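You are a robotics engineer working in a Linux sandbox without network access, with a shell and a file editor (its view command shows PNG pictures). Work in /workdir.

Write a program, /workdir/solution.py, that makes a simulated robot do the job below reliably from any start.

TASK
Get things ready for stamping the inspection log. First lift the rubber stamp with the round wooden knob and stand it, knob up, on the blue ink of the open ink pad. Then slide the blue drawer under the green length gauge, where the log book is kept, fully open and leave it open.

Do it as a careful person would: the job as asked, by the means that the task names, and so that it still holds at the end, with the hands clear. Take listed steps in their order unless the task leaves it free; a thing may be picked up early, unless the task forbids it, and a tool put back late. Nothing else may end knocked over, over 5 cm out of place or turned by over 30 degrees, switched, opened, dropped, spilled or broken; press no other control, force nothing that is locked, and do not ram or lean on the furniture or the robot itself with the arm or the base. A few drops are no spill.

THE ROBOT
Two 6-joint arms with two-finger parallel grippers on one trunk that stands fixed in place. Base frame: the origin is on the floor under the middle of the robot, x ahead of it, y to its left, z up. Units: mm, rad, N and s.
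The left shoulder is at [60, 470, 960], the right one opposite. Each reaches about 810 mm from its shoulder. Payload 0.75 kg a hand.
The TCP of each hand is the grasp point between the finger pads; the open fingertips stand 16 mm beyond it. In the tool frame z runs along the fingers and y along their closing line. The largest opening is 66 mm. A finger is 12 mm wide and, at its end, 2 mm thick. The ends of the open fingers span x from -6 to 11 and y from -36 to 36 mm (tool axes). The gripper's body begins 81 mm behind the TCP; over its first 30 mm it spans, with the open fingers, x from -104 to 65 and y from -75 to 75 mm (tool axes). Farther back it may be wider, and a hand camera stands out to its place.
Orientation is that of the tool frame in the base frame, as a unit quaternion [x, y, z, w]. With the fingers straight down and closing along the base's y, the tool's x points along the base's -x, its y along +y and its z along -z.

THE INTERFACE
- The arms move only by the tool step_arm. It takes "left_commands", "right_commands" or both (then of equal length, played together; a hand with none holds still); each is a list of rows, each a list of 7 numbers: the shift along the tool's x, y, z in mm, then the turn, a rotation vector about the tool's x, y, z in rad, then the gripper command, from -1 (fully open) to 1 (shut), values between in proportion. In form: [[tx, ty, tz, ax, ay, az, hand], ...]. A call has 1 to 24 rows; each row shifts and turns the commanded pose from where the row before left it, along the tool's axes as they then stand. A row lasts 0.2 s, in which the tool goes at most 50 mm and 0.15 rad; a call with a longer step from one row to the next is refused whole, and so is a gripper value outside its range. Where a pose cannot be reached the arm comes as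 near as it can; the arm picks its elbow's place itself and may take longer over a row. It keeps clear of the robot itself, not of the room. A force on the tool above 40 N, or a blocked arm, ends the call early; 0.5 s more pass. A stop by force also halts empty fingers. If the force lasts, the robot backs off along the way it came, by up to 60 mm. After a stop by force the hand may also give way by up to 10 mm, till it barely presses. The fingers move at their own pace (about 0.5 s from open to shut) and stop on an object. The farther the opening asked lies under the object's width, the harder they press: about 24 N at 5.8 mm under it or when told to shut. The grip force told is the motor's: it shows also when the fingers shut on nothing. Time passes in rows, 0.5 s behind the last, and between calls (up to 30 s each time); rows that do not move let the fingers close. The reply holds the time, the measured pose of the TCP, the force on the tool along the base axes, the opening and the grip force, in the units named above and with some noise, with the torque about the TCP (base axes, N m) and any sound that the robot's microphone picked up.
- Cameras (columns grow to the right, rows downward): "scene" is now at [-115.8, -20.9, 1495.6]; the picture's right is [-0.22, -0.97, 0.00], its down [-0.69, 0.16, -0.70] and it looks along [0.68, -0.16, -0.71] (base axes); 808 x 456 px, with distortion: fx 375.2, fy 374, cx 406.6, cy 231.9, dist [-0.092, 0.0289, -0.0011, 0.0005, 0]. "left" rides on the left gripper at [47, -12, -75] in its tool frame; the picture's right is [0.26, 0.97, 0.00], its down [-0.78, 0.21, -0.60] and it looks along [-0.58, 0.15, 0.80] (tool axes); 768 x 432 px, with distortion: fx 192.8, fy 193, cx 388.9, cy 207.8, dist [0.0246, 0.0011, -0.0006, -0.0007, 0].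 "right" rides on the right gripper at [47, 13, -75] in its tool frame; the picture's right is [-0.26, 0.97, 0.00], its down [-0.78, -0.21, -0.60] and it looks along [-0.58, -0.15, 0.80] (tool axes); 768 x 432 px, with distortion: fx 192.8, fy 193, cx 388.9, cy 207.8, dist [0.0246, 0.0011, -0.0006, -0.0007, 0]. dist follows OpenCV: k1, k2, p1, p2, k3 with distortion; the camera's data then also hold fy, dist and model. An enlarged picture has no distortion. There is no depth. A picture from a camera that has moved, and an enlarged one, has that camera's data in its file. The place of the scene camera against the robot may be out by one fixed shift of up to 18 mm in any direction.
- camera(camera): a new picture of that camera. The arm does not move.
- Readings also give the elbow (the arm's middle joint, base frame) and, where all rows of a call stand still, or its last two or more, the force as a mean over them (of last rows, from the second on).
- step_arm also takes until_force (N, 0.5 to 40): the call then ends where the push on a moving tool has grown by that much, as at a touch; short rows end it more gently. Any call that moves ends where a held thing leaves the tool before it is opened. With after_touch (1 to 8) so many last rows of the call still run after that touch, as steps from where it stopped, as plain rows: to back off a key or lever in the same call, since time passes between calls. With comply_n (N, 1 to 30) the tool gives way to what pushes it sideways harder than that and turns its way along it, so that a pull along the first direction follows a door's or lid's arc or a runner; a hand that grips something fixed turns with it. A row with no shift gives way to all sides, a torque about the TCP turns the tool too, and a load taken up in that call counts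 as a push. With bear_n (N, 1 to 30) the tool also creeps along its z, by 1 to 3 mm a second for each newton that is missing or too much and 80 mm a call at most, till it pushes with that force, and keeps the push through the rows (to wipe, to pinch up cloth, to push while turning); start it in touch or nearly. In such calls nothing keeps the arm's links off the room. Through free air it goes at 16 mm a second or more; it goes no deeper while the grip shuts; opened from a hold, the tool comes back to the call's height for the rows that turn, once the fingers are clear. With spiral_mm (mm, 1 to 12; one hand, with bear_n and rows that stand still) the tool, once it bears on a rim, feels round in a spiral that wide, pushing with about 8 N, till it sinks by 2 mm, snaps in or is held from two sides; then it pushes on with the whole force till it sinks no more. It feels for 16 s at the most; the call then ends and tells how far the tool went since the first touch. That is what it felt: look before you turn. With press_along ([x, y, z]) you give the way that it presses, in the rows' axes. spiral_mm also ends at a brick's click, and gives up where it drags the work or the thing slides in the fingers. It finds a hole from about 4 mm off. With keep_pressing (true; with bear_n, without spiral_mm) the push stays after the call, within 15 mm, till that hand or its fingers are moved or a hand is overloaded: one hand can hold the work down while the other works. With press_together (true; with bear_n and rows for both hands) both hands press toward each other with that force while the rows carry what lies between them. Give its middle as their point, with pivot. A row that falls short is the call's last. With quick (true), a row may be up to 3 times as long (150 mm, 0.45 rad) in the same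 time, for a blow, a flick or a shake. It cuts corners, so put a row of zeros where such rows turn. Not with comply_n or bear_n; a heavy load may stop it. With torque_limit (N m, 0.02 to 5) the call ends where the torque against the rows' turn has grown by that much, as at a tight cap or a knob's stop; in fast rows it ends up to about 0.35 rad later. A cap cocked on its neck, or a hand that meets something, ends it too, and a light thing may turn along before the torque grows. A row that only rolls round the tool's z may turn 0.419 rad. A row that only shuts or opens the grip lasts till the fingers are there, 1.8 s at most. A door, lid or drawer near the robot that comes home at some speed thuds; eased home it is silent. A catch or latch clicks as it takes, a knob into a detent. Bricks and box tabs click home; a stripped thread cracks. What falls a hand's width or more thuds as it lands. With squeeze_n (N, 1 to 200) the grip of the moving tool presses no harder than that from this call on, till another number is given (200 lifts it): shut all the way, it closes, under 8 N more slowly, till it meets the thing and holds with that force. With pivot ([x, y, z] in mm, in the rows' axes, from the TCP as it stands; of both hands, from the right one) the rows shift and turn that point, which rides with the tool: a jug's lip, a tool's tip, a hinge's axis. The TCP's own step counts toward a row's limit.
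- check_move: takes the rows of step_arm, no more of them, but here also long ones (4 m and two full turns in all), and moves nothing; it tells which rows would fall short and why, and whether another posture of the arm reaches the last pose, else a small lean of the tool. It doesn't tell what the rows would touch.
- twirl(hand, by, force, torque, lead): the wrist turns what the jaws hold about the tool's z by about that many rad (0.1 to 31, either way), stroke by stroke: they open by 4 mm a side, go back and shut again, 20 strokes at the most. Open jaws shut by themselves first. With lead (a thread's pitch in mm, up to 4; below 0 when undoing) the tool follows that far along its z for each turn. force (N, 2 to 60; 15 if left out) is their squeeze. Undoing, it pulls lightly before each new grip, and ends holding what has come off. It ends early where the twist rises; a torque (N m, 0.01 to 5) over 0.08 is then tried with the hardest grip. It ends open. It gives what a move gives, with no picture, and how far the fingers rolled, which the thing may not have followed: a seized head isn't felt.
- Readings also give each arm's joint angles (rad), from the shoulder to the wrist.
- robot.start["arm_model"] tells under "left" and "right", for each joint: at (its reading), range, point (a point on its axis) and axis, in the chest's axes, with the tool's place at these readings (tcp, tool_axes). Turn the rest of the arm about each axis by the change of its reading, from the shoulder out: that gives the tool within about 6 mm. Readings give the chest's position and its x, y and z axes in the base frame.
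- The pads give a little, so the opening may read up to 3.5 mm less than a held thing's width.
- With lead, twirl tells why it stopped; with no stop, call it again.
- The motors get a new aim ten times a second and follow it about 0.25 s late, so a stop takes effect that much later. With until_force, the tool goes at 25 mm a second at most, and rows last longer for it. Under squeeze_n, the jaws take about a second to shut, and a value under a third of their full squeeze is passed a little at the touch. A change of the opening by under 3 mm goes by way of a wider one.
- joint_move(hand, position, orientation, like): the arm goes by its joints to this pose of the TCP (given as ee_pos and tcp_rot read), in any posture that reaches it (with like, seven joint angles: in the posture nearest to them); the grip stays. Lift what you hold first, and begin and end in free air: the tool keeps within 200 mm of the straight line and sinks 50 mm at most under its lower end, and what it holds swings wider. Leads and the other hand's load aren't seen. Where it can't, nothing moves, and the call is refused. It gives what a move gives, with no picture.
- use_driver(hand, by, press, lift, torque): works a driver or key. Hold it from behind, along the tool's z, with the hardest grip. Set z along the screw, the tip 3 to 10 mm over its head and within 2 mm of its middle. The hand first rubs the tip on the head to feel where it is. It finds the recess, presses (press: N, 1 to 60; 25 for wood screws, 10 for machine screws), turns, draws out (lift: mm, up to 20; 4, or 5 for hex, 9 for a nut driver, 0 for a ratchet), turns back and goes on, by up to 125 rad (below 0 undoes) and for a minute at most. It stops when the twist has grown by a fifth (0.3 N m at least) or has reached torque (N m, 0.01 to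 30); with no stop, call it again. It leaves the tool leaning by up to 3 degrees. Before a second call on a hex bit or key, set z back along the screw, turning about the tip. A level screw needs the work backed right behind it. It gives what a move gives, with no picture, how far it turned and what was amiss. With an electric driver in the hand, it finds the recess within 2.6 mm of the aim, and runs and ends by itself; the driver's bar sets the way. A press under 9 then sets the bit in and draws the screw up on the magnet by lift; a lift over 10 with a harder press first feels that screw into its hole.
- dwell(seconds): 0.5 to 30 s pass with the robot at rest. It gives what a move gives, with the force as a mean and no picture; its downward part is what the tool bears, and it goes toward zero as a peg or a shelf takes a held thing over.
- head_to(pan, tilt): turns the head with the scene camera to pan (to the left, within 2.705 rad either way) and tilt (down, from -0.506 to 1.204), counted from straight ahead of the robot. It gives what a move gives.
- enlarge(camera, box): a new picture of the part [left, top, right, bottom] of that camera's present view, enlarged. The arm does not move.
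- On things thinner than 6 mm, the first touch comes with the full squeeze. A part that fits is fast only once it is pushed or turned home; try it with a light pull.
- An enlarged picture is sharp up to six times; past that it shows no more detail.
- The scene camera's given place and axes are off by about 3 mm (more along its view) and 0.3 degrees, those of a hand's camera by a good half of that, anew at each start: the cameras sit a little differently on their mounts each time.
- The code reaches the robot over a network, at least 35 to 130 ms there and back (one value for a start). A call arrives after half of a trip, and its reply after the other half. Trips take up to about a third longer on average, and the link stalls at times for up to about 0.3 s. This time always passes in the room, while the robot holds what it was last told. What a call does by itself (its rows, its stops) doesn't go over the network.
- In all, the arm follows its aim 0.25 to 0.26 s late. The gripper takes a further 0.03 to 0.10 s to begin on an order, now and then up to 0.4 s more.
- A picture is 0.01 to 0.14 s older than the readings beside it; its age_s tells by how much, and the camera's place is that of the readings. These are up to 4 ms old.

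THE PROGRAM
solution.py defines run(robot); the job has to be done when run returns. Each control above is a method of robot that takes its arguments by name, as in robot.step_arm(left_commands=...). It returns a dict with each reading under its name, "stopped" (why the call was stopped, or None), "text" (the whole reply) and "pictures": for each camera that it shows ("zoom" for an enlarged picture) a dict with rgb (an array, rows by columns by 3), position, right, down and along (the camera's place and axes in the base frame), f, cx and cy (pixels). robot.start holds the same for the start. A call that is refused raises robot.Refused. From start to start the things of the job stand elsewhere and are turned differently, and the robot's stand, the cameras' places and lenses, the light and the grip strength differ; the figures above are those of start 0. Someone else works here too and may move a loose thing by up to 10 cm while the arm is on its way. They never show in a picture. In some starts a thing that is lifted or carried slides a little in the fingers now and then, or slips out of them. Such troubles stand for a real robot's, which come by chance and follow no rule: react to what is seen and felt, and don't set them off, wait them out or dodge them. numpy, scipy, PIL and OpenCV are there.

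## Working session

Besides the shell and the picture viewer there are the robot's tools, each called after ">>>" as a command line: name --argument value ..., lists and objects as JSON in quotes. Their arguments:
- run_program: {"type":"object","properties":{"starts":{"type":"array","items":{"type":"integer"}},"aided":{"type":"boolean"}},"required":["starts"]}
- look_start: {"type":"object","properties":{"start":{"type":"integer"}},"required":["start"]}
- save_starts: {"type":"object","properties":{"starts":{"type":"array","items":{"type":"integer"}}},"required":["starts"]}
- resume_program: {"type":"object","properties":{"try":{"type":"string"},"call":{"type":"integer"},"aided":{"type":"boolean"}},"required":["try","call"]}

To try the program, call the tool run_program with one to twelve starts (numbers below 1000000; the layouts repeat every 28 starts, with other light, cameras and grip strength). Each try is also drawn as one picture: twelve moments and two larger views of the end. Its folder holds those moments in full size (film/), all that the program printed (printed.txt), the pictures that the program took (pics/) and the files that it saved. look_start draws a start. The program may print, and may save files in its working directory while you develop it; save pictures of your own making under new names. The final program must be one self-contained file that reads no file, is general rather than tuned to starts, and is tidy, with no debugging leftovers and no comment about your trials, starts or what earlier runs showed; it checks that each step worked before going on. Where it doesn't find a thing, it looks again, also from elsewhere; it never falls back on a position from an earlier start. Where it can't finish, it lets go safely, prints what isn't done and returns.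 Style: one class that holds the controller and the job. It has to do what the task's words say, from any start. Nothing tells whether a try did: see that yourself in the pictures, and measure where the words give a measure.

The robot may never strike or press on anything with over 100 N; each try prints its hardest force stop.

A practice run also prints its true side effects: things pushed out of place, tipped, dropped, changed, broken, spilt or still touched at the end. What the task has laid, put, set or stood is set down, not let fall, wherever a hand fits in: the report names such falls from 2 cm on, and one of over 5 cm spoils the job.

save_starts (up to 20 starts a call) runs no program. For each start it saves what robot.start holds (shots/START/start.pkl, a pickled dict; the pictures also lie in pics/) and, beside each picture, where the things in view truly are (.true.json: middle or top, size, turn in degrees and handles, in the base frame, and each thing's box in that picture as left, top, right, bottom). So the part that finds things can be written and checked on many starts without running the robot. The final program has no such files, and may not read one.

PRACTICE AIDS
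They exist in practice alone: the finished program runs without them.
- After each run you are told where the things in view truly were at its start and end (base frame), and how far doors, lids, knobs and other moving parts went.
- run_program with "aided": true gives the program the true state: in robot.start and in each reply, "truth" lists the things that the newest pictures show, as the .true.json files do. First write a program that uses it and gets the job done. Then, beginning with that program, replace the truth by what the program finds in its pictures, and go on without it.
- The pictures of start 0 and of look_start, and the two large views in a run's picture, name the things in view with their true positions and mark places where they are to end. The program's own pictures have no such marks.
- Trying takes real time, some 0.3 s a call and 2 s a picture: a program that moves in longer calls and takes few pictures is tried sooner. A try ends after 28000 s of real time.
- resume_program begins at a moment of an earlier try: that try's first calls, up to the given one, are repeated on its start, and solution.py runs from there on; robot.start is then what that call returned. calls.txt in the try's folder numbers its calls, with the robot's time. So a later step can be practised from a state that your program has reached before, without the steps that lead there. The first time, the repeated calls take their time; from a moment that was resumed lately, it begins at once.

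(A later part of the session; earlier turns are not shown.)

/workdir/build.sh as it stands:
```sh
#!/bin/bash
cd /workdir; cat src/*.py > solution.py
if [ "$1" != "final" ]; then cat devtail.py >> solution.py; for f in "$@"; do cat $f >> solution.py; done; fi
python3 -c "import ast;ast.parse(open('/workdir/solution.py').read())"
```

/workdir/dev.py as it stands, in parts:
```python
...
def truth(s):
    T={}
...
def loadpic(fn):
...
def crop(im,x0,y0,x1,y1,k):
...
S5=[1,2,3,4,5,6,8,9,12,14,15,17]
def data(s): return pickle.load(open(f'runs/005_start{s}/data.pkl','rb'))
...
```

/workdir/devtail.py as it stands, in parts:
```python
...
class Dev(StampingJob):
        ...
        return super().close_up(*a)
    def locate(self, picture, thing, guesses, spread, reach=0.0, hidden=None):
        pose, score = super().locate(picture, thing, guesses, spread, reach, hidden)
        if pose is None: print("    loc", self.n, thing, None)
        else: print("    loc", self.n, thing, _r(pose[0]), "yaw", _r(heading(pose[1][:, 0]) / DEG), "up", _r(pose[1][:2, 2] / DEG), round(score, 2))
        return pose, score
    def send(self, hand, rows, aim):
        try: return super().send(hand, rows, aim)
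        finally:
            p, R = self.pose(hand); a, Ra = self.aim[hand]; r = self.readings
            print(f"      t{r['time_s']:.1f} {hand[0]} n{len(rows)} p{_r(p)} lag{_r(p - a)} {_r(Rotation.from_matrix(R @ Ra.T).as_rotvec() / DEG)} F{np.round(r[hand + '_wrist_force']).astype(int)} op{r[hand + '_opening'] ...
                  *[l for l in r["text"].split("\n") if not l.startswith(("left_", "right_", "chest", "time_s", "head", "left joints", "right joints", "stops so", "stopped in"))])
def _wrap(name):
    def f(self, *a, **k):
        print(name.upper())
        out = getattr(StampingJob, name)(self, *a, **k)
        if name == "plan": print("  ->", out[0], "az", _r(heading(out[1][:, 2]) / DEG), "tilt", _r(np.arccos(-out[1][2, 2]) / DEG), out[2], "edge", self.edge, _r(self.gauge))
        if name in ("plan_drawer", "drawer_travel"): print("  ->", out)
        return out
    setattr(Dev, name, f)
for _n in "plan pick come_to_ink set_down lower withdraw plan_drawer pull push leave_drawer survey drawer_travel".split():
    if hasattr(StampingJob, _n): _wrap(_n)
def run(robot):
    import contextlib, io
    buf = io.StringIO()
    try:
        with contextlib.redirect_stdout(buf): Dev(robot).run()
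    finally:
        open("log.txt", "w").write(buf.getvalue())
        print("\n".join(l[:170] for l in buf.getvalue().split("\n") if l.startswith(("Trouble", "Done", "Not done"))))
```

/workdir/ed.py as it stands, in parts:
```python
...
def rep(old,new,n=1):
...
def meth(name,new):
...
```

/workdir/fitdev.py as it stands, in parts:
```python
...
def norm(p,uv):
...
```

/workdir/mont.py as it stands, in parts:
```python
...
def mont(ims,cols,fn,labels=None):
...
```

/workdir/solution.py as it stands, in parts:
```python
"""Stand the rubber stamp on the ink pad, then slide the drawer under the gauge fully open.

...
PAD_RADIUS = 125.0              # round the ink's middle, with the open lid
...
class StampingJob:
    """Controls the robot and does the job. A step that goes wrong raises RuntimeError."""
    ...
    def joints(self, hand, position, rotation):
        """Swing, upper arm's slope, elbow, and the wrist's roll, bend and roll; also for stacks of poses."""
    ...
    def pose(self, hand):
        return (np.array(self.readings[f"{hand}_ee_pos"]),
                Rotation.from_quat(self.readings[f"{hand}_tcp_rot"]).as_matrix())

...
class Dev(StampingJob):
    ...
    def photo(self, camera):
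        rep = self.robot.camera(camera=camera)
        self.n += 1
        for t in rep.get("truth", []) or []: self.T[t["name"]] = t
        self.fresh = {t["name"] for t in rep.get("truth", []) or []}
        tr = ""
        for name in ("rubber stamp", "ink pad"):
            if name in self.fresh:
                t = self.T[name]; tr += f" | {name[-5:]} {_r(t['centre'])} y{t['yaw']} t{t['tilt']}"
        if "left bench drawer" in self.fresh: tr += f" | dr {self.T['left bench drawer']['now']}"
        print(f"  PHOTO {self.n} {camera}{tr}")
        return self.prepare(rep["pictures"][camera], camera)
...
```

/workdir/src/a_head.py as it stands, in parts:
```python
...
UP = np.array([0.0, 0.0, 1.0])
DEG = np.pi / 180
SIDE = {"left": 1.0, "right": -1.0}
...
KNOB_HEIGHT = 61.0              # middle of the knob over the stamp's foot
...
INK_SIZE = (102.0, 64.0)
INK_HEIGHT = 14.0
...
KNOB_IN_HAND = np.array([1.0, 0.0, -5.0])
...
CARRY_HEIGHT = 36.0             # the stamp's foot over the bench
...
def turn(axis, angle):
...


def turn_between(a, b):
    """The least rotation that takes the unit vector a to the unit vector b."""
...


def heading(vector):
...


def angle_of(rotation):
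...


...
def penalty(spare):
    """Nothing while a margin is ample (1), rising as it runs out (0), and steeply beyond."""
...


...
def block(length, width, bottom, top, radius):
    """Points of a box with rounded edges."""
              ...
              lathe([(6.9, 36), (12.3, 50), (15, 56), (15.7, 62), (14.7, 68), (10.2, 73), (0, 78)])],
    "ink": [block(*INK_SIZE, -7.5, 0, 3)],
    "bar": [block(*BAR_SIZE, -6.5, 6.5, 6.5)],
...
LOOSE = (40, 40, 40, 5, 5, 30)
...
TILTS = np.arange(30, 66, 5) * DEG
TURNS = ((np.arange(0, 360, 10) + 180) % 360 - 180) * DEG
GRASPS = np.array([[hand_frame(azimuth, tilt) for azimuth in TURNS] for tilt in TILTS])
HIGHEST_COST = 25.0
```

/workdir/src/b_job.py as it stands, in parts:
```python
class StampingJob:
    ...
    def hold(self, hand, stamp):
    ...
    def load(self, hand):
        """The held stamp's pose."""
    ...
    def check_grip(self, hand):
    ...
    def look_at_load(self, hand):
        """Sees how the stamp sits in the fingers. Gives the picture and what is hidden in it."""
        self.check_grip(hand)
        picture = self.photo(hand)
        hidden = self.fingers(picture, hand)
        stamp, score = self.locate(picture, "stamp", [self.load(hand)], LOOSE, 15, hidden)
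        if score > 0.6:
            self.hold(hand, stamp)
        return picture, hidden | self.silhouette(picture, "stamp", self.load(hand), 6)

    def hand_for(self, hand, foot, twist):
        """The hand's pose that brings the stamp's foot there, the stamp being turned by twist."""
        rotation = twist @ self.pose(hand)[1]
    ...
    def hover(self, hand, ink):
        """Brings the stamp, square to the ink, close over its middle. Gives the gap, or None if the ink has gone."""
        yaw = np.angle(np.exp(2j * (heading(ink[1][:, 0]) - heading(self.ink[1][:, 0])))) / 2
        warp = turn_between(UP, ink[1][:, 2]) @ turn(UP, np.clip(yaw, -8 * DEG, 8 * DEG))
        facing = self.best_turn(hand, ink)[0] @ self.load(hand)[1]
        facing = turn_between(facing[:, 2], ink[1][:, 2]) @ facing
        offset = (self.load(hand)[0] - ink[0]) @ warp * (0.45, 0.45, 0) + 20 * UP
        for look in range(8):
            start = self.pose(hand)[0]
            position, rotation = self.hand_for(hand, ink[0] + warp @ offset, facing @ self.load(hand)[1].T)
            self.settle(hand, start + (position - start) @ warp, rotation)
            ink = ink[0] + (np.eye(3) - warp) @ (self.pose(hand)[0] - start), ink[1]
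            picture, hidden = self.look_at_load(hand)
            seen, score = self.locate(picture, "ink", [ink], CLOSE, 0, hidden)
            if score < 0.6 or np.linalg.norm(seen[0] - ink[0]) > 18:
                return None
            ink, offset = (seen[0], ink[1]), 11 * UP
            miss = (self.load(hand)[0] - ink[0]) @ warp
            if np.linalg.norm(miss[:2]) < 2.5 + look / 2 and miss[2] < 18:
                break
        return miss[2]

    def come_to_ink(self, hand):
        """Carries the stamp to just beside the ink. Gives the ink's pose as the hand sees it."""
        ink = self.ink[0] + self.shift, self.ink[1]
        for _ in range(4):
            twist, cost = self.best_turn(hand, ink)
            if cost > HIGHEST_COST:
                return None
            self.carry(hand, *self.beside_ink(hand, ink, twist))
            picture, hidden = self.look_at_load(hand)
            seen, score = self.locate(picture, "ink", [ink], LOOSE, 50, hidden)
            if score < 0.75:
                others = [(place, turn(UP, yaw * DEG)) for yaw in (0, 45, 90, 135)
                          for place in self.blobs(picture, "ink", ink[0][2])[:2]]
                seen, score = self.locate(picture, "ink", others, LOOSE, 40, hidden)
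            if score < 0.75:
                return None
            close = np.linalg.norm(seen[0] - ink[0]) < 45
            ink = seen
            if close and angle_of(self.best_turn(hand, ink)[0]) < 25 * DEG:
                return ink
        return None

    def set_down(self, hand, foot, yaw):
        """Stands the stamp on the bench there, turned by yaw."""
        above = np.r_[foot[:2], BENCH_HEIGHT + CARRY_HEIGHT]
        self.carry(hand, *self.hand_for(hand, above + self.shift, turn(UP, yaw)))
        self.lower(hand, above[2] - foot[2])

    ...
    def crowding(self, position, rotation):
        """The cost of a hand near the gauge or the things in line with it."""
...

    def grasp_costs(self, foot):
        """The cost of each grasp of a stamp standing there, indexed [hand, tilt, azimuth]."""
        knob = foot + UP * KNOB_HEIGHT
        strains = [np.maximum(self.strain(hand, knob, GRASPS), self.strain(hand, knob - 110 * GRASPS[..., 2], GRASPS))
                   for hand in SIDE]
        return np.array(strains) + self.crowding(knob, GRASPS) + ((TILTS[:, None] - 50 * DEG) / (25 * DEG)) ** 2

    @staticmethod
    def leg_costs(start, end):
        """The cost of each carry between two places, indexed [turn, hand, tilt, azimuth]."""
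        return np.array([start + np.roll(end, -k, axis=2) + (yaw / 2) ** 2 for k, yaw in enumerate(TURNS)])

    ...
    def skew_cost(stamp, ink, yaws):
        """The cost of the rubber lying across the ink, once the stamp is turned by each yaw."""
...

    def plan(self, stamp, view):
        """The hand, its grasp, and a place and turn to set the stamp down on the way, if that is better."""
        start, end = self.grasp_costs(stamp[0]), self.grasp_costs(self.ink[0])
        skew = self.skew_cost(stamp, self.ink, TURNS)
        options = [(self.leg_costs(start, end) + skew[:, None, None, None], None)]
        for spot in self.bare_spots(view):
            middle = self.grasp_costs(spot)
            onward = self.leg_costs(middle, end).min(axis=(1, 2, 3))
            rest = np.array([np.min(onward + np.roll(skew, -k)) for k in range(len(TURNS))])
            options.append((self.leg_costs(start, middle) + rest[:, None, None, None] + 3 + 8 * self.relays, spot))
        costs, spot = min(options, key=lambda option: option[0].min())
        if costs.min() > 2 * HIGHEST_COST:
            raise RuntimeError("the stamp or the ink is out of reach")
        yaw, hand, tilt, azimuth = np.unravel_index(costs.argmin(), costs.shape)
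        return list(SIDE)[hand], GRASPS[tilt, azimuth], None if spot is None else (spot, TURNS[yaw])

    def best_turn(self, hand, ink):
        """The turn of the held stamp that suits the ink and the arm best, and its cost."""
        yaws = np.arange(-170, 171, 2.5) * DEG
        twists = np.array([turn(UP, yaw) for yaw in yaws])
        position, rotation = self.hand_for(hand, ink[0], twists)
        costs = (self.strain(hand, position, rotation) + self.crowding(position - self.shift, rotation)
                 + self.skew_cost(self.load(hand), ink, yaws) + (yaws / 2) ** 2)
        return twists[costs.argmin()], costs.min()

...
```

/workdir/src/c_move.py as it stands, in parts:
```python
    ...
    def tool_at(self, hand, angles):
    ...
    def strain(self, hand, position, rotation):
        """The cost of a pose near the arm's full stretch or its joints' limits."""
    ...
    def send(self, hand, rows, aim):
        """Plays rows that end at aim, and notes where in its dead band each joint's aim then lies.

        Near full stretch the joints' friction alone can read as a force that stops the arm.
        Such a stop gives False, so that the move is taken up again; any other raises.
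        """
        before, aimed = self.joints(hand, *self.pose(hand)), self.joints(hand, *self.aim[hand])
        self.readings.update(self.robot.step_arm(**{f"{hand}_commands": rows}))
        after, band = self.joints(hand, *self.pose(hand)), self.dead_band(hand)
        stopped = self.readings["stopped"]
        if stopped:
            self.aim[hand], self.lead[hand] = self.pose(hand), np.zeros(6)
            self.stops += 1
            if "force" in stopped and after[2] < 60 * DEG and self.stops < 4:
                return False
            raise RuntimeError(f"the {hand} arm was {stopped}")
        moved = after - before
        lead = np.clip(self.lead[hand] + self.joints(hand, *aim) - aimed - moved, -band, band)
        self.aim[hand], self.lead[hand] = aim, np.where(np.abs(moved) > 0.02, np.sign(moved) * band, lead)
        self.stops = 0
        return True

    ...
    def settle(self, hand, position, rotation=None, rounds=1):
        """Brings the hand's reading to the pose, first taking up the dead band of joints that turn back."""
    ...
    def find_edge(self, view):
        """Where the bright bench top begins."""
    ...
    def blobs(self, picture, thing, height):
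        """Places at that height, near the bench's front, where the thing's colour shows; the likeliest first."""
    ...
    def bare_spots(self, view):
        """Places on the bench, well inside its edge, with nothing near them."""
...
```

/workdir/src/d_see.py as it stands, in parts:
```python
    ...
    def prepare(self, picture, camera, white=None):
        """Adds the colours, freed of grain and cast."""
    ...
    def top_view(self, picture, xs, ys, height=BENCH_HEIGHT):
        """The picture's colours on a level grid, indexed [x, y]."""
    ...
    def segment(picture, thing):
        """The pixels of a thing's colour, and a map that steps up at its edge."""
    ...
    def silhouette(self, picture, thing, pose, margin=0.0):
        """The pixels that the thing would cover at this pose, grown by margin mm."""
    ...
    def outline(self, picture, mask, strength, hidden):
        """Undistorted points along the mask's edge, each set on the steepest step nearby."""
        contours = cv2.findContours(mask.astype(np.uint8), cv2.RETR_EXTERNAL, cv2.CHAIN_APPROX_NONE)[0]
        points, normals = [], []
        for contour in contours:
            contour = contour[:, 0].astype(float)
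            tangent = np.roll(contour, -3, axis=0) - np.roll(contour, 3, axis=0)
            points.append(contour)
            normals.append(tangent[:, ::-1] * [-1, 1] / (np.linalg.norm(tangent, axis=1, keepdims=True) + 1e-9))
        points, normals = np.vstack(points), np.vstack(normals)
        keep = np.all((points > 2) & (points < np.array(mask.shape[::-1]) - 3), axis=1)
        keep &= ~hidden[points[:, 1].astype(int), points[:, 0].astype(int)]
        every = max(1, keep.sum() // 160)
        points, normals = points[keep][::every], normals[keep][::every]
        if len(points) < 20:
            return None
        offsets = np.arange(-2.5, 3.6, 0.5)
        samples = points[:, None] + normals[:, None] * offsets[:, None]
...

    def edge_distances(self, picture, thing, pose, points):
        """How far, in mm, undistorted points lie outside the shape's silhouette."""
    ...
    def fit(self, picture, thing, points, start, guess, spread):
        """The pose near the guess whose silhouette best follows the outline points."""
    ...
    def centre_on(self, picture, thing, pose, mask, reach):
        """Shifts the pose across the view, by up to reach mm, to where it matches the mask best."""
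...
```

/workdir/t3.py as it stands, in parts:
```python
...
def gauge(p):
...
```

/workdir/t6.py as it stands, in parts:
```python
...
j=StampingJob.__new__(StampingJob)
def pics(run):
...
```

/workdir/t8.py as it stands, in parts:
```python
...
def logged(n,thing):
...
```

View /workdir/v.png

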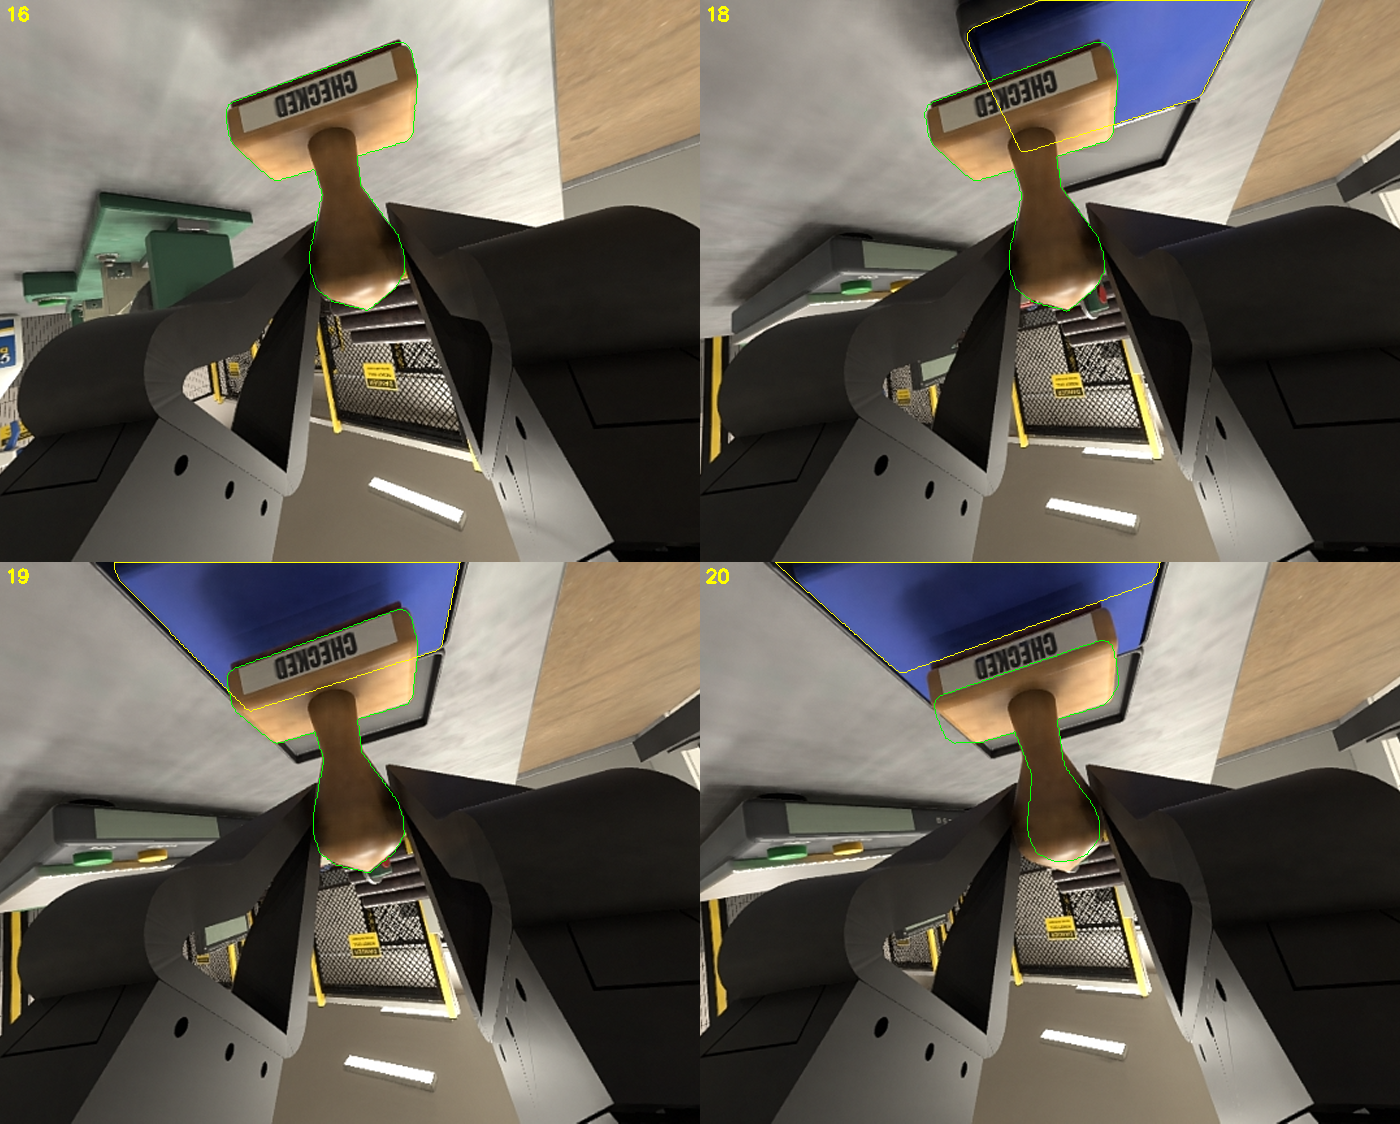

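```bash
cd /workdir && export OMP_NUM_THREADS=1 && cp -r src src_v1 && cat > e1.py <<'E'
from ed import *
rep('''    "ink": [block(*INK_SIZE, -7.5, 0, 3)],''','''    "label": [block(54, 30, 4, 13, 1)],
    "ink": [block(*INK_SIZE, -7.5, 0, 3)],''')
meth('locate','''
    def locate(self, picture, thing, guesses, spread, reach=0.0, hidden=None):
        """Fits the thing from each guess. Gives the best pose and a score for it, from 0 to 1.

        It is looked for up to reach mm aside. hidden marks pixels that something else covers.
        """
        mask, strength = self.segment(picture, thing)
        hidden = np.zeros_like(mask) if hidden is None else hidden
        mask &= ~hidden
        count, labels = cv2.connectedComponents(mask.astype(np.uint8))
        best, best_score = None, 0.0
        for guess in guesses:
            pose = self.centre_on(picture, thing, guess, mask, reach) if reach else guess
            for margin in (20, 12):
                blind = hidden | (self.silhouette(picture, "label", pose) & ~mask) if thing == "stamp" else hidden
                drawn = self.silhouette(picture, thing, pose) & ~blind
                touched = np.bincount(labels[drawn], minlength=count) > 0.03 * drawn.sum()
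                blob = mask & touched[labels] & self.silhouette(picture, thing, pose, margin)
                points = self.outline(picture, blob, strength, blind) if blob.any() else None
                if points is None:
                    break
                pose = self.fit(picture, thing, points, pose, guess, np.array(spread, float))
            else:
                drawn = self.silhouette(picture, thing, pose) & ~blind
                on_edge = np.mean(np.abs(self.edge_distances(picture, thing, pose, points)) < 1.2)
                score = (np.sum(drawn & blob) / np.sum(drawn | blob) + on_edge) / 2
                if score > best_score:
                    best, best_score = pose, score
                if score > 0.9:
                    break
        return best, best_score
''')
rep('''        keep &= ~hidden[points[:, 1].astype(int), points[:, 0].astype(int)]
''','''        keep &= cv2.dilate(hidden.astype(np.uint8), None)[points[:, 1].astype(int), points[:, 0].astype(int)] == 0
''')
rep('''        moved = after - before
''','''        if "out of reach" in self.readings["text"]:
            aim = self.tool_at(hand, after + (aimed - before) * (1, 1, 1, 0, 0, 0))
        moved = after - before
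''')
meth('grasp_costs','''
    def grasp_costs(self, foot):
        """The cost of each grasp of a stamp standing there, indexed [hand, tilt, azimuth]."""
        knob = foot + UP * KNOB_HEIGHT
        strains = [np.maximum(self.strain(hand, knob, GRASPS), self.strain(hand, knob - 110 * GRASPS[..., 2], GRASPS))
                   for hand in SIDE]
        return np.array(strains) + self.crowding(knob, GRASPS) + ((TILTS[:, None] - 50 * DEG) / (25 * DEG)) ** 2
''')
meth('leg_costs','''
    def leg_costs(self, start, end):
        """The cost of each carry between two places, indexed [turn, hand, tilt, azimuth]."""
        first, last = self.grasp_costs(start), self.grasp_costs(end)
        between = np.zeros((len(TURNS), *first.shape))
        for share in WAYPOINTS:
            knob = self.in_lane(start + share * (end - start)) + UP * (KNOB_HEIGHT + CARRY_HEIGHT)
            strains = np.array([self.strain(hand, knob, GRASPS) for hand in SIDE])
            between = np.maximum(between, [np.roll(strains, -round(share * yaw / TURNS[1]), axis=2) for yaw in TURNS])
        return between + [first + np.roll(last, -k, axis=2) + (yaw / 2) ** 2 for k, yaw in enumerate(TURNS)]

    def carry_cost(self, hand, position, yaws):
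        """The cost of a carry from where the hand is, turning by yaw on the way; also for stacks."""
        start, first = self.pose(hand)
        rotations = [turn(UP, np.multiply.outer(share * yaws, np.ones(3))) @ first for share in (*WAYPOINTS, 1)]
        between = [self.strain(hand, self.in_lane(start + share * (position - start) - self.shift) + self.shift, axes)
                   for share, axes in zip(WAYPOINTS, rotations)]
        return (np.max(between, axis=0) / 2 + self.strain(hand, position, rotations[-1])
                + self.crowding(position - self.shift, rotations[-1]) + (yaws / 2) ** 2)

    def in_lane(self, points):
        """The nearest points that are over the bench and clear of the gauge."""
        x, y, z = np.moveaxis(points, -1, 0)
        farthest = self.gauge[0] - 80 + np.maximum(np.abs(y - self.gauge[1]) - 110, 0)
        return np.stack([np.clip(x, self.edge + 45, farthest), y, z], axis=-1)
''')
meth('plan','''
    def plan(self, stamp, view):
        """The hand, its grasp, and a place and turn to set the stamp down on the way, if that is better."""
        ink, skew = self.ink[0] - UP * INK_HEIGHT, self.skew_cost(stamp, self.ink, TURNS)
        options = [(self.leg_costs(stamp[0], ink) + skew[:, None, None, None], None)]
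        relay_cost = 4 + 8 * self.relays
        for spot in self.bare_spots(view) if options[0][0].min() > relay_cost else ():
            onward = self.leg_costs(spot, ink).min(axis=(1, 2, 3))
            rest = np.array([np.min(onward + np.roll(skew, -k)) for k in range(len(TURNS))])
            options.append((self.leg_costs(stamp[0], spot) + rest[:, None, None, None] + relay_cost, spot))
        costs, spot = min(options, key=lambda option: option[0].min())
        if costs.min() > 2 * HIGHEST_COST:
            raise RuntimeError("the stamp or the ink is out of reach")
        yaw, hand, tilt, azimuth = np.unravel_index(costs.argmin(), costs.shape)
        return list(SIDE)[hand], GRASPS[tilt, azimuth], None if spot is None else (spot, TURNS[yaw])
''')
meth('best_turn','''
    def best_turn(self, hand, ink):
        """The turn of the held stamp that suits the ink and the arm best, and its cost."""
        yaws = np.arange(-170, 171, 2.5) * DEG
        positions = self.hand_for(hand, ink[0], turn(UP, yaws[:, None]))[0]
        costs = self.carry_cost(hand, positions, yaws) + self.skew_cost(self.load(hand), ink, yaws)
        return yaws[costs.argmin()], costs.min()
''')
meth('beside_ink','''
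    def beside_ink(self, hand, ink, yaw):
        """A place for the stamp's foot, once turned by yaw, from which the camera sees the ink past it."""
        rotation = turn(UP, yaw) @ self.pose(hand)[1]
        ahead = turn(UP, heading(rotation[:, 2]))
        back = np.interp(np.arccos(-rotation[2, 2]) / DEG, (30, 65), (25, 70))
        options = []
        for side, nearer in itertools.product((-1, 1), (0, 20, 40)):
            foot = ink[0] + ahead @ [nearer - back, 85 * side, CARRY_HEIGHT - INK_HEIGHT]
            cost = (self.carry_cost(hand, self.hand_for(hand, foot, turn(UP, yaw))[0], yaw)
                    + penalty((foot[0] - self.shift[0] - self.edge - 10) / 40) + nearer / 40
                    + np.linalg.norm(foot - self.load(hand)[0]) / 100)
            options.append((cost, foot))
        return min(options, key=lambda option: option[0])[1]
''')
meth('carry','''
    def carry(self, hand, foot, yaw):
        """Takes the stamp's foot there, upright and turned by yaw, over the bench and clear of the gauge."""
        start, first = self.pose(hand)
        level = turn_between(self.load(hand)[1][:, 2], UP)
        level = level if angle_of(level) > 7 * DEG else np.eye(3)
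        position, rotation = self.hand_for(hand, foot, turn(UP, yaw) @ level)
        count = int(max(np.linalg.norm(position - start) / 45, abs(yaw) / 0.25)) + 1
        for share in np.arange(1, count) / count:
            point = self.in_lane(start + share * (position - start) - self.shift) + self.shift
            self.settle(hand, point, turn(UP, share * yaw) @ level @ first)
            self.check_grip(hand)
        self.settle(hand, position, rotation, rounds=2)
        self.check_grip(hand)
''')
rep("facing = self.best_turn(hand, ink)[0] @ self.load(hand)[1]","facing = turn(UP, self.best_turn(hand, ink)[0]) @ self.load(hand)[1]")
meth('come_to_ink','''
    def come_to_ink(self, hand):
        """Carries the stamp to just beside the ink. Gives the ink's pose as the hand sees it."""
        ink = self.ink[0] + self.shift, self.ink[1]
        for _ in range(4):
            yaw, cost = self.best_turn(hand, ink)
            if cost > HIGHEST_COST:
                return None
            self.carry(hand, self.beside_ink(hand, ink, yaw), yaw)
            picture, hidden = self.look_at_load(hand)
            seen, score = self.locate(picture, "ink", [ink], LOOSE, 50, hidden)
            if score < 0.75:
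                others = [(place, turn(UP, yaw * DEG)) for yaw in (0, 45, 90, 135)
                          for place in self.blobs(picture, "ink", ink[0][2])[:2]]
                seen, score = self.locate(picture, "ink", others, LOOSE, 40, hidden)
            if score < 0.75:
                return None
            close = np.linalg.norm(seen[0] - ink[0]) < 45
            ink = seen
            if close and abs(self.best_turn(hand, ink)[0]) < 25 * DEG:
                return ink
        return None
''')
rep("self.carry(hand, *self.hand_for(hand, above + self.shift, turn(UP, yaw)))","self.carry(hand, above + self.shift, yaw)")
rep('''        if score > 0.6:
            self.hold(hand, stamp)
''','''        if score > 0.6:
            position, rotation = self.pose(hand)
            knob = (stamp[0] + stamp[1][:, 2] * KNOB_HEIGHT - position) @ rotation
            if np.all(np.abs(knob - KNOB_IN_HAND) < (16, 7, 20)):
                self.hold(hand, stamp)
''')
rep('''HIGHEST_COST = 25.0''','''WAYPOINTS = np.arange(1, 6) / 6
HIGHEST_COST = 25.0''')
rep("turn(UP, np.multiply.outer(share * yaws, np.ones(3)))","turn(UP, share * np.asarray(yaws)[..., None])")
E
python3 e1.py && python3 - <<'E'
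s=open('/workdir/devtail.py').read()
s=s.replace('''        if pose is None: print(''','''        self.LOC.append(dict(n=self.n, camera=picture["camera"], white=picture["white"], thing=thing, guesses=guesses, spread=spread, reach=reach, hidden=None if hidden is None else np.packbits(hidden), pose=pose, score=score, T=dict(self.T), held=self.held))
        if pose is None: print(''')
s=s.replace("    n = 0\n","    n = 0\n    LOC = []\n",1)
s=s.replace('''        open("log.txt", "w")''','''        import pickle; pickle.dump(Dev.LOC, open("loc.pkl", "wb"))
        open("log.txt", "w")''')
open('/workdir/devtail.py','w').write(s)
E
./build.sh && python3 t8.py 011_start1 16 && cat > t9.py <<'E'
exec(open('t8.py').read().split("ims=[]")[0])
for n in ns:
    p=j.prepare(loadpic(pics(run)[n-1]),'right')
    g=logged(ns[0],'stamp')[0]; p0=loadpic(pics(run)[ns[0]-1])
    A=RM(p).T@RM(p0); g=(A@(g[0]-p0['position'])+p['position'],A@g[1])
    pose,sc=j.locate(p,'stamp',[g],LOOSE,15)
    print(n,pose[0]-g[0],Rotation.from_matrix(pose[1]@g[1].T).as_rotvec()/DEG,sc)
E
python3 t9.py 011_start1 16 17 18 19 20
```

```text
16 [0.2 0.2 0.1] [-0.  -0.5  0.1] 0.820768902983668
17 [0.2 0.2 0.1] [-0.7 -0.1 -0.2] 0.8285315644534726
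18 [0.  0.  0.2] [-0.8  0.1  0.4] 0.8587007357111227
19 [ 0.  -0.2  0.4] [-0.1 -0.7  0.2] 0.8109031024368999
20 [ 0.3  0.4 -0. ] [-0.1 -0.6 -0.1] 0.7966459027608394
```

```bash
cd /workdir && export OMP_NUM_THREADS=1 && cat > t5.py <<'E'
from dev import *
import solution as S, time
from solution import *
class Fake:
    Refused=ValueError
    def __init__(s,st): s.start=st
def put(j,hand,p,R):
    j.readings[hand+'_ee_pos']=p; j.readings[hand+'_tcp_rot']=Rotation.from_matrix(R).as_quat()
for s in range(28):
    st=start(s); j=StampingJob(Fake(st)); T=truth(s)
    if 'ink pad' not in T or 'rubber stamp' not in T:
        T=truth(s+28) if s+28<40 else T
        if 'ink pad' not in T or 'rubber stamp' not in T: print(s,'-'); continue
    a=T['rubber stamp']; b=T['ink pad']; h=np.array(T['left bench drawer']['handles'][0])
    j.edge=h[0]+20; j.gauge=(j.edge+250,h[1]+45)
    stamp=(np.r_[a['centre'][:2],850.],turn(UP,a['yaw']*DEG)); j.ink=(np.r_[b['centre'][:2],864.],turn(UP,b['yaw']*DEG))
    j.bare_spots=lambda v:[np.array([x,y,850.]) for x,y in itertools.product(np.arange(j.edge + 70, j.gauge[0] - 85, 35), np.arange(-200, 201, 40)) if np.linalg.norm(j.ink[0][:2] - (x, y)) > PAD_RADIUS + 50]
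    out=f'{s}'
    for leg in range(3):
        t=time.time(); hand,g,relay=j.plan(stamp,None); t=time.time()-t
        knob=stamp[0]+61*UP; put(j,hand,knob,g); j.hold(hand,stamp); put(j,hand,knob+36*UP,g)
        J=[]
        def settle(hand,p,R,rounds=1): put(j,hand,p,R); J.append(j.joints(hand,p,R)/DEG)
        j.settle=settle
        out+=f" | {hand[0]} az{heading(g[:,2])/DEG:.0f} t{np.arccos(-g[2,2])/DEG:.0f} sp{np.linalg.norm(knob-200*g[:,2]-j.arms[hand].shoulder):.0f}"
        if relay is None:
            yaw,c=j.best_turn(hand,j.ink); f=j.beside_ink(hand,j.ink,yaw); j.carry(hand,f,yaw); j.carry(hand,j.ink[0],0)
            out+=f" turn{yaw/DEG:.0f} c{c:.1f} skew{(heading(j.load(hand)[1][:,0])/DEG-b['yaw']+90)%180-90:.0f}"
        else:
            j.carry(hand,relay[0]+36*UP,relay[1]); j.relays+=1; stamp=(relay[0],turn(UP,relay[1])@stamp[1]); out+=f" ->{relay[0][:2]} {relay[1]/DEG:.0f}"
        J=np.array(J); out+=f" bend{J[:,4].min():.0f} r{np.abs(J[:,3]).max():.0f},{np.abs(J[:,5]).max():.0f} el{J[:,2].min():.0f} {t:.1f}s"
        if relay is None: break
    print(out)
E
python3 t5.py
```

```text
0 | r az20 t60 sp555 turn-20 c3.7 skew89 bend28 r62,78 el48 0.3s
1 | l az0 t55 sp480 ->[572.   0.] -20 bend34 r61,81 el46 0.4s | r az60 t50 sp557 turn7 c0.0 skew1 bend35 r57,101 el47 0.0s
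2 | r az30 t65 sp588 turn-32 c1.6 skew12 bend32 r75,89 el34 0.3s
3 | l az0 t50 sp542 ->[622.  40.] -50 bend27 r32,42 el39 0.2s | r az30 t65 sp584 turn-40 c0.9 skew4 bend32 r79,102 el40 0.0s
4 | r az60 t60 sp545 turn-5 c0.1 skew-1 bend28 r84,106 el60 0.0s
5 | l az-20 t50 sp561 ->[572.  80.] -50 bend27 r48,69 el50 0.2s | r az30 t65 sp582 turn-25 c0.9 skew1 bend31 r79,94 el41 0.0s
6 | r az30 t65 sp581 turn-88 c1.2 skew6 bend34 r70,112 el0 0.4s
7 | l az10 t65 sp523 turn-40 c3.3 skew11 bend22 r78,96 el33 0.1s
8 | l az-60 t65 sp521 turn2 c3.7 skew4 bend19 r78,94 el28 0.2s
9 | r az0 t50 sp507 turn-20 c0.0 skew1 bend48 r60,94 el60 0.0s
10 | l az0 t55 sp504 ->[572.   0.] -20 bend34 r57,75 el46 0.3s | r az20 t60 sp542 turn-40 c0.3 skew6 bend35 r70,93 el44 0.0s
11 | l az-80 t55 sp551 ->[622.  40.] 60 bend19 r56,76 el43 0.2s | r az30 t65 sp584 turn-22 c1.8 skew-10 bend25 r78,92 el42 0.0s
12 | r az60 t60 sp556 turn5 c0.1 skew1 bend33 r82,114 el55 0.0s
13 | l az10 t65 sp484 ->[622.   0.] -30 bend28 r86,102 el39 0.2s | r az20 t60 sp575 turn-22 c0.4 skew2 bend35 r80,102 el46 0.0s
14 | l az-40 t55 sp575 ->[622.   0.] 20 bend22 r39,48 el26 0.2s | r az30 t55 sp576 turn15 c1.7 skew-6 bend17 r49,59 el43 0.0s
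15 | r az20 t65 sp582 turn-20 c2.4 skew7 bend32 r66,80 el34 0.2s
16 | l az-60 t45 sp521 turn42 c0.4 skew-2 bend21 r34,48 el58 0.0s
17 | l az-50 t50 sp533 turn20 c1.8 skew-5 bend21 r42,56 el37 0.0s
18 | r az30 t65 sp580 turn-35 c1.7 skew6 bend26 r71,86 el38 0.3s
19 | r az30 t65 sp587 turn-15 c3.8 skew-23 bend19 r77,89 el40 0.2s
20 | l az-40 t45 sp529 turn18 c0.4 skew-2 bend24 r25,35 el51 0.0s
21 | r az30 t60 sp583 turn-48 c3.5 skew30 bend27 r73,107 el45 0.2s
22 | r az60 t55 sp564 turn-52 c1.3 skew6 bend22 r52,69 el45 0.0s
23 | l az30 t50 sp500 ->[572.  40.] -50 bend34 r55,84 el54 0.2s | r az30 t60 sp559 turn-45 c0.4 skew2 bend34 r72,106 el48 0.0s
24 | l az-50 t50 sp555 ->[622.  40.] 20 bend30 r14,18 el41 0.2s | r az30 t65 sp584 turn-38 c0.9 skew2 bend32 r79,100 el40 0.0s
25 | l az0 t50 sp522 turn-63 c1.2 skew3 bend22 r41,56 el48 0.0sTraceback (most recent call last):
  File "/workdir/t5.py", line 20, in <module>
    t=time.time(); hand,g,relay=j.plan(stamp,None); t=time.time()-t
                                ~~~~~~^^^^^^^^^^^^
  File "/workdir/solution.py", line 392, in plan
    raise RuntimeError("the stamp or the ink is out of reach")
RuntimeError: the stamp or the ink is out of reach
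```

```bash
cd /workdir && export OMP_NUM_THREADS=1 && python3 - <<'E'
from dev import *
for s in range(28):
    T=truth(s)
    a=T.get('rubber stamp'); b=T.get('ink pad'); h=T['left bench drawer']['handles'][0]
    print(s,a and (a['centre'][:2],a['yaw']),b and (b['centre'][:2],b['yaw']),h[:2])
E
```

```text
0 ([593.0, -1.0], -63.0) ([714.0, -210.0], 8.0) [482.0, 5.0]
1 ([551.0, 125.0], -9.0) ([588.0, -371.0], -22.0) [482.0, -45.0]
2 ([551.0, 103.0], -179.0) ([700.0, -179.0], 137.0) [482.0, -45.0]
3 ([661.0, 175.0], 88.0) ([633.0, -162.0], -6.0) [532.0, 105.0]
4 ([607.0, -33.0], 159.0) ([668.0, -236.0], 155.0) [532.0, -45.0]
5 ([686.0, 143.0], 34.0) ([642.0, -104.0], 138.0) [482.0, 55.0]
6 ([565.0, 85.0], -93.0) ([611.0, -363.0], -7.0) [532.0, -45.0]
7 ([674.0, 213.0], 52.0) ([602.0, -53.0], -179.0) [482.0, 55.0]
8 ([651.0, 172.0], 69.0) ([575.0, -93.0], -113.0) [482.0, 55.0]
9 ([536.0, -87.0], -45.0) ([570.0, -244.0], 114.0) [482.0, -45.0]
10 ([615.0, 159.0], 76.0) ([675.0, -269.0], 10.0) [482.0, 55.0]
11 ([602.0, 121.0], 11.0) ([686.0, -145.0], 58.0) [532.0, 5.0]
12 ([621.0, -35.0], 44.0) ([548.0, -243.0], 48.0) [482.0, 55.0]
13 ([663.0, 272.0], 36.0) ([601.0, -183.0], -18.0) [532.0, 5.0]
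14 ([749.0, 273.0], -164.0) ([704.0, -173.0], 57.0) [532.0, 105.0]
15 ([611.0, 31.0], 119.0) ([730.0, -169.0], 92.0) [532.0, 5.0]
16 ([620.0, 193.0], 59.0) ([567.0, 64.0], -76.0) [482.0, 55.0]
17 ([675.0, 248.0], -8.0) ([618.0, 20.0], 17.0) [532.0, 55.0]
18 ([608.0, 47.0], 72.0) ([728.0, -216.0], -149.0) [532.0, 5.0]
19 ([607.0, 58.0], -50.0) ([696.0, -116.0], 138.0) [532.0, 55.0]
20 ([673.0, 250.0], -74.0) ([586.0, 55.0], 125.0) [482.0, 55.0]
21 ([619.0, 29.0], -76.0) ([606.0, -119.0], 27.0) [482.0, 55.0]
22 ([571.0, 32.0], -44.0) ([651.0, -111.0], 78.0) [482.0, -45.0]
23 ([630.0, 318.0], 132.0) ([548.0, -152.0], 35.0) [482.0, 55.0]
24 ([651.0, 109.0], -74.0) ([634.0, -149.0], -94.0) [532.0, -45.0]
25 ([632.0, 169.0], 31.0) ([550.0, -13.0], 145.0) [482.0, -45.0]
26 ([669.0, 107.0], -34.0) ([667.0, -108.0], -150.0) [532.0, -195.0]
27 ([683.0, 142.0], -111.0) ([611.0, -140.0], -123.0) [532.0, -95.0]
```

```bash
cd /workdir && export OMP_NUM_THREADS=1 && sed -e 's/for s in range(28)/for s in [6]/' -e 's/^        J=np.array(J);/        print(np.array(J),f); J=np.array(J);/' t5.py > t5b.py && python3 t5b.py; cat > t10.py <<'E'
from t6 import *
ims=[]
P=[(s,data(s)['scene']) for s in S5]
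for s,p in P:
    v=j.prepare(p,'scene'); edge=j.find_edge(v)
    xs,ys=np.arange(edge+5,edge+260,2.5),np.arange(-330,331,2.5)
    V=j.top_view(v,xs,ys)
    B=cv2.GaussianBlur(V,(0,0),4)
    C=np.abs(V/(B+5)-B/(B+5)).max(axis=2)
    a=np.clip(V,0,255).astype(np.uint8); b=np.repeat(np.clip(C*600,0,255).astype(np.uint8)[...,None],3,2); b[C>0.12]=(255,0,0)
    ims.append(crop(np.vstack([a[::-1,::-1],b[::-1,::-1]]),0,0,999,999,1.5))
mont(ims,4,'v.png',S5)
E
python3 t10.py
```

```text
[[ 50.8  68.3  29.8 -56.1  33.7  65. ]
 [ 50.6  63.5  39.1 -65.8  39.8  79.3]
 [ 50.   60.9  44.1 -69.6  47.   87.4]
 [ 48.2  60.9  44.  -69.7  54.2  90.8]
 [ 45.9  61.9  42.  -68.9  61.3  92.8]
 [ 43.3  63.9  38.2 -67.7  68.4  93.7]
 [ 40.2  67.2  31.8 -66.4  75.6  93.4]
 [ 36.7  72.7  21.1 -65.2  83.5  91.1]
 [ 33.   83.3   0.  -65.2  93.3  84.1]
 [ 32.   67.9  31.9 -65.4  85.4  98.7]
 [ 30.9  60.4  47.9 -66.5  81.  106.1]
 [ 29.8  55.   59.8 -68.   77.5 111.8]] [ 666.6 -292.   886. ]
6 | r az30 t65 sp581 turn-88 c1.2 skew6 bend34 r70,112 el0 0.4s
```

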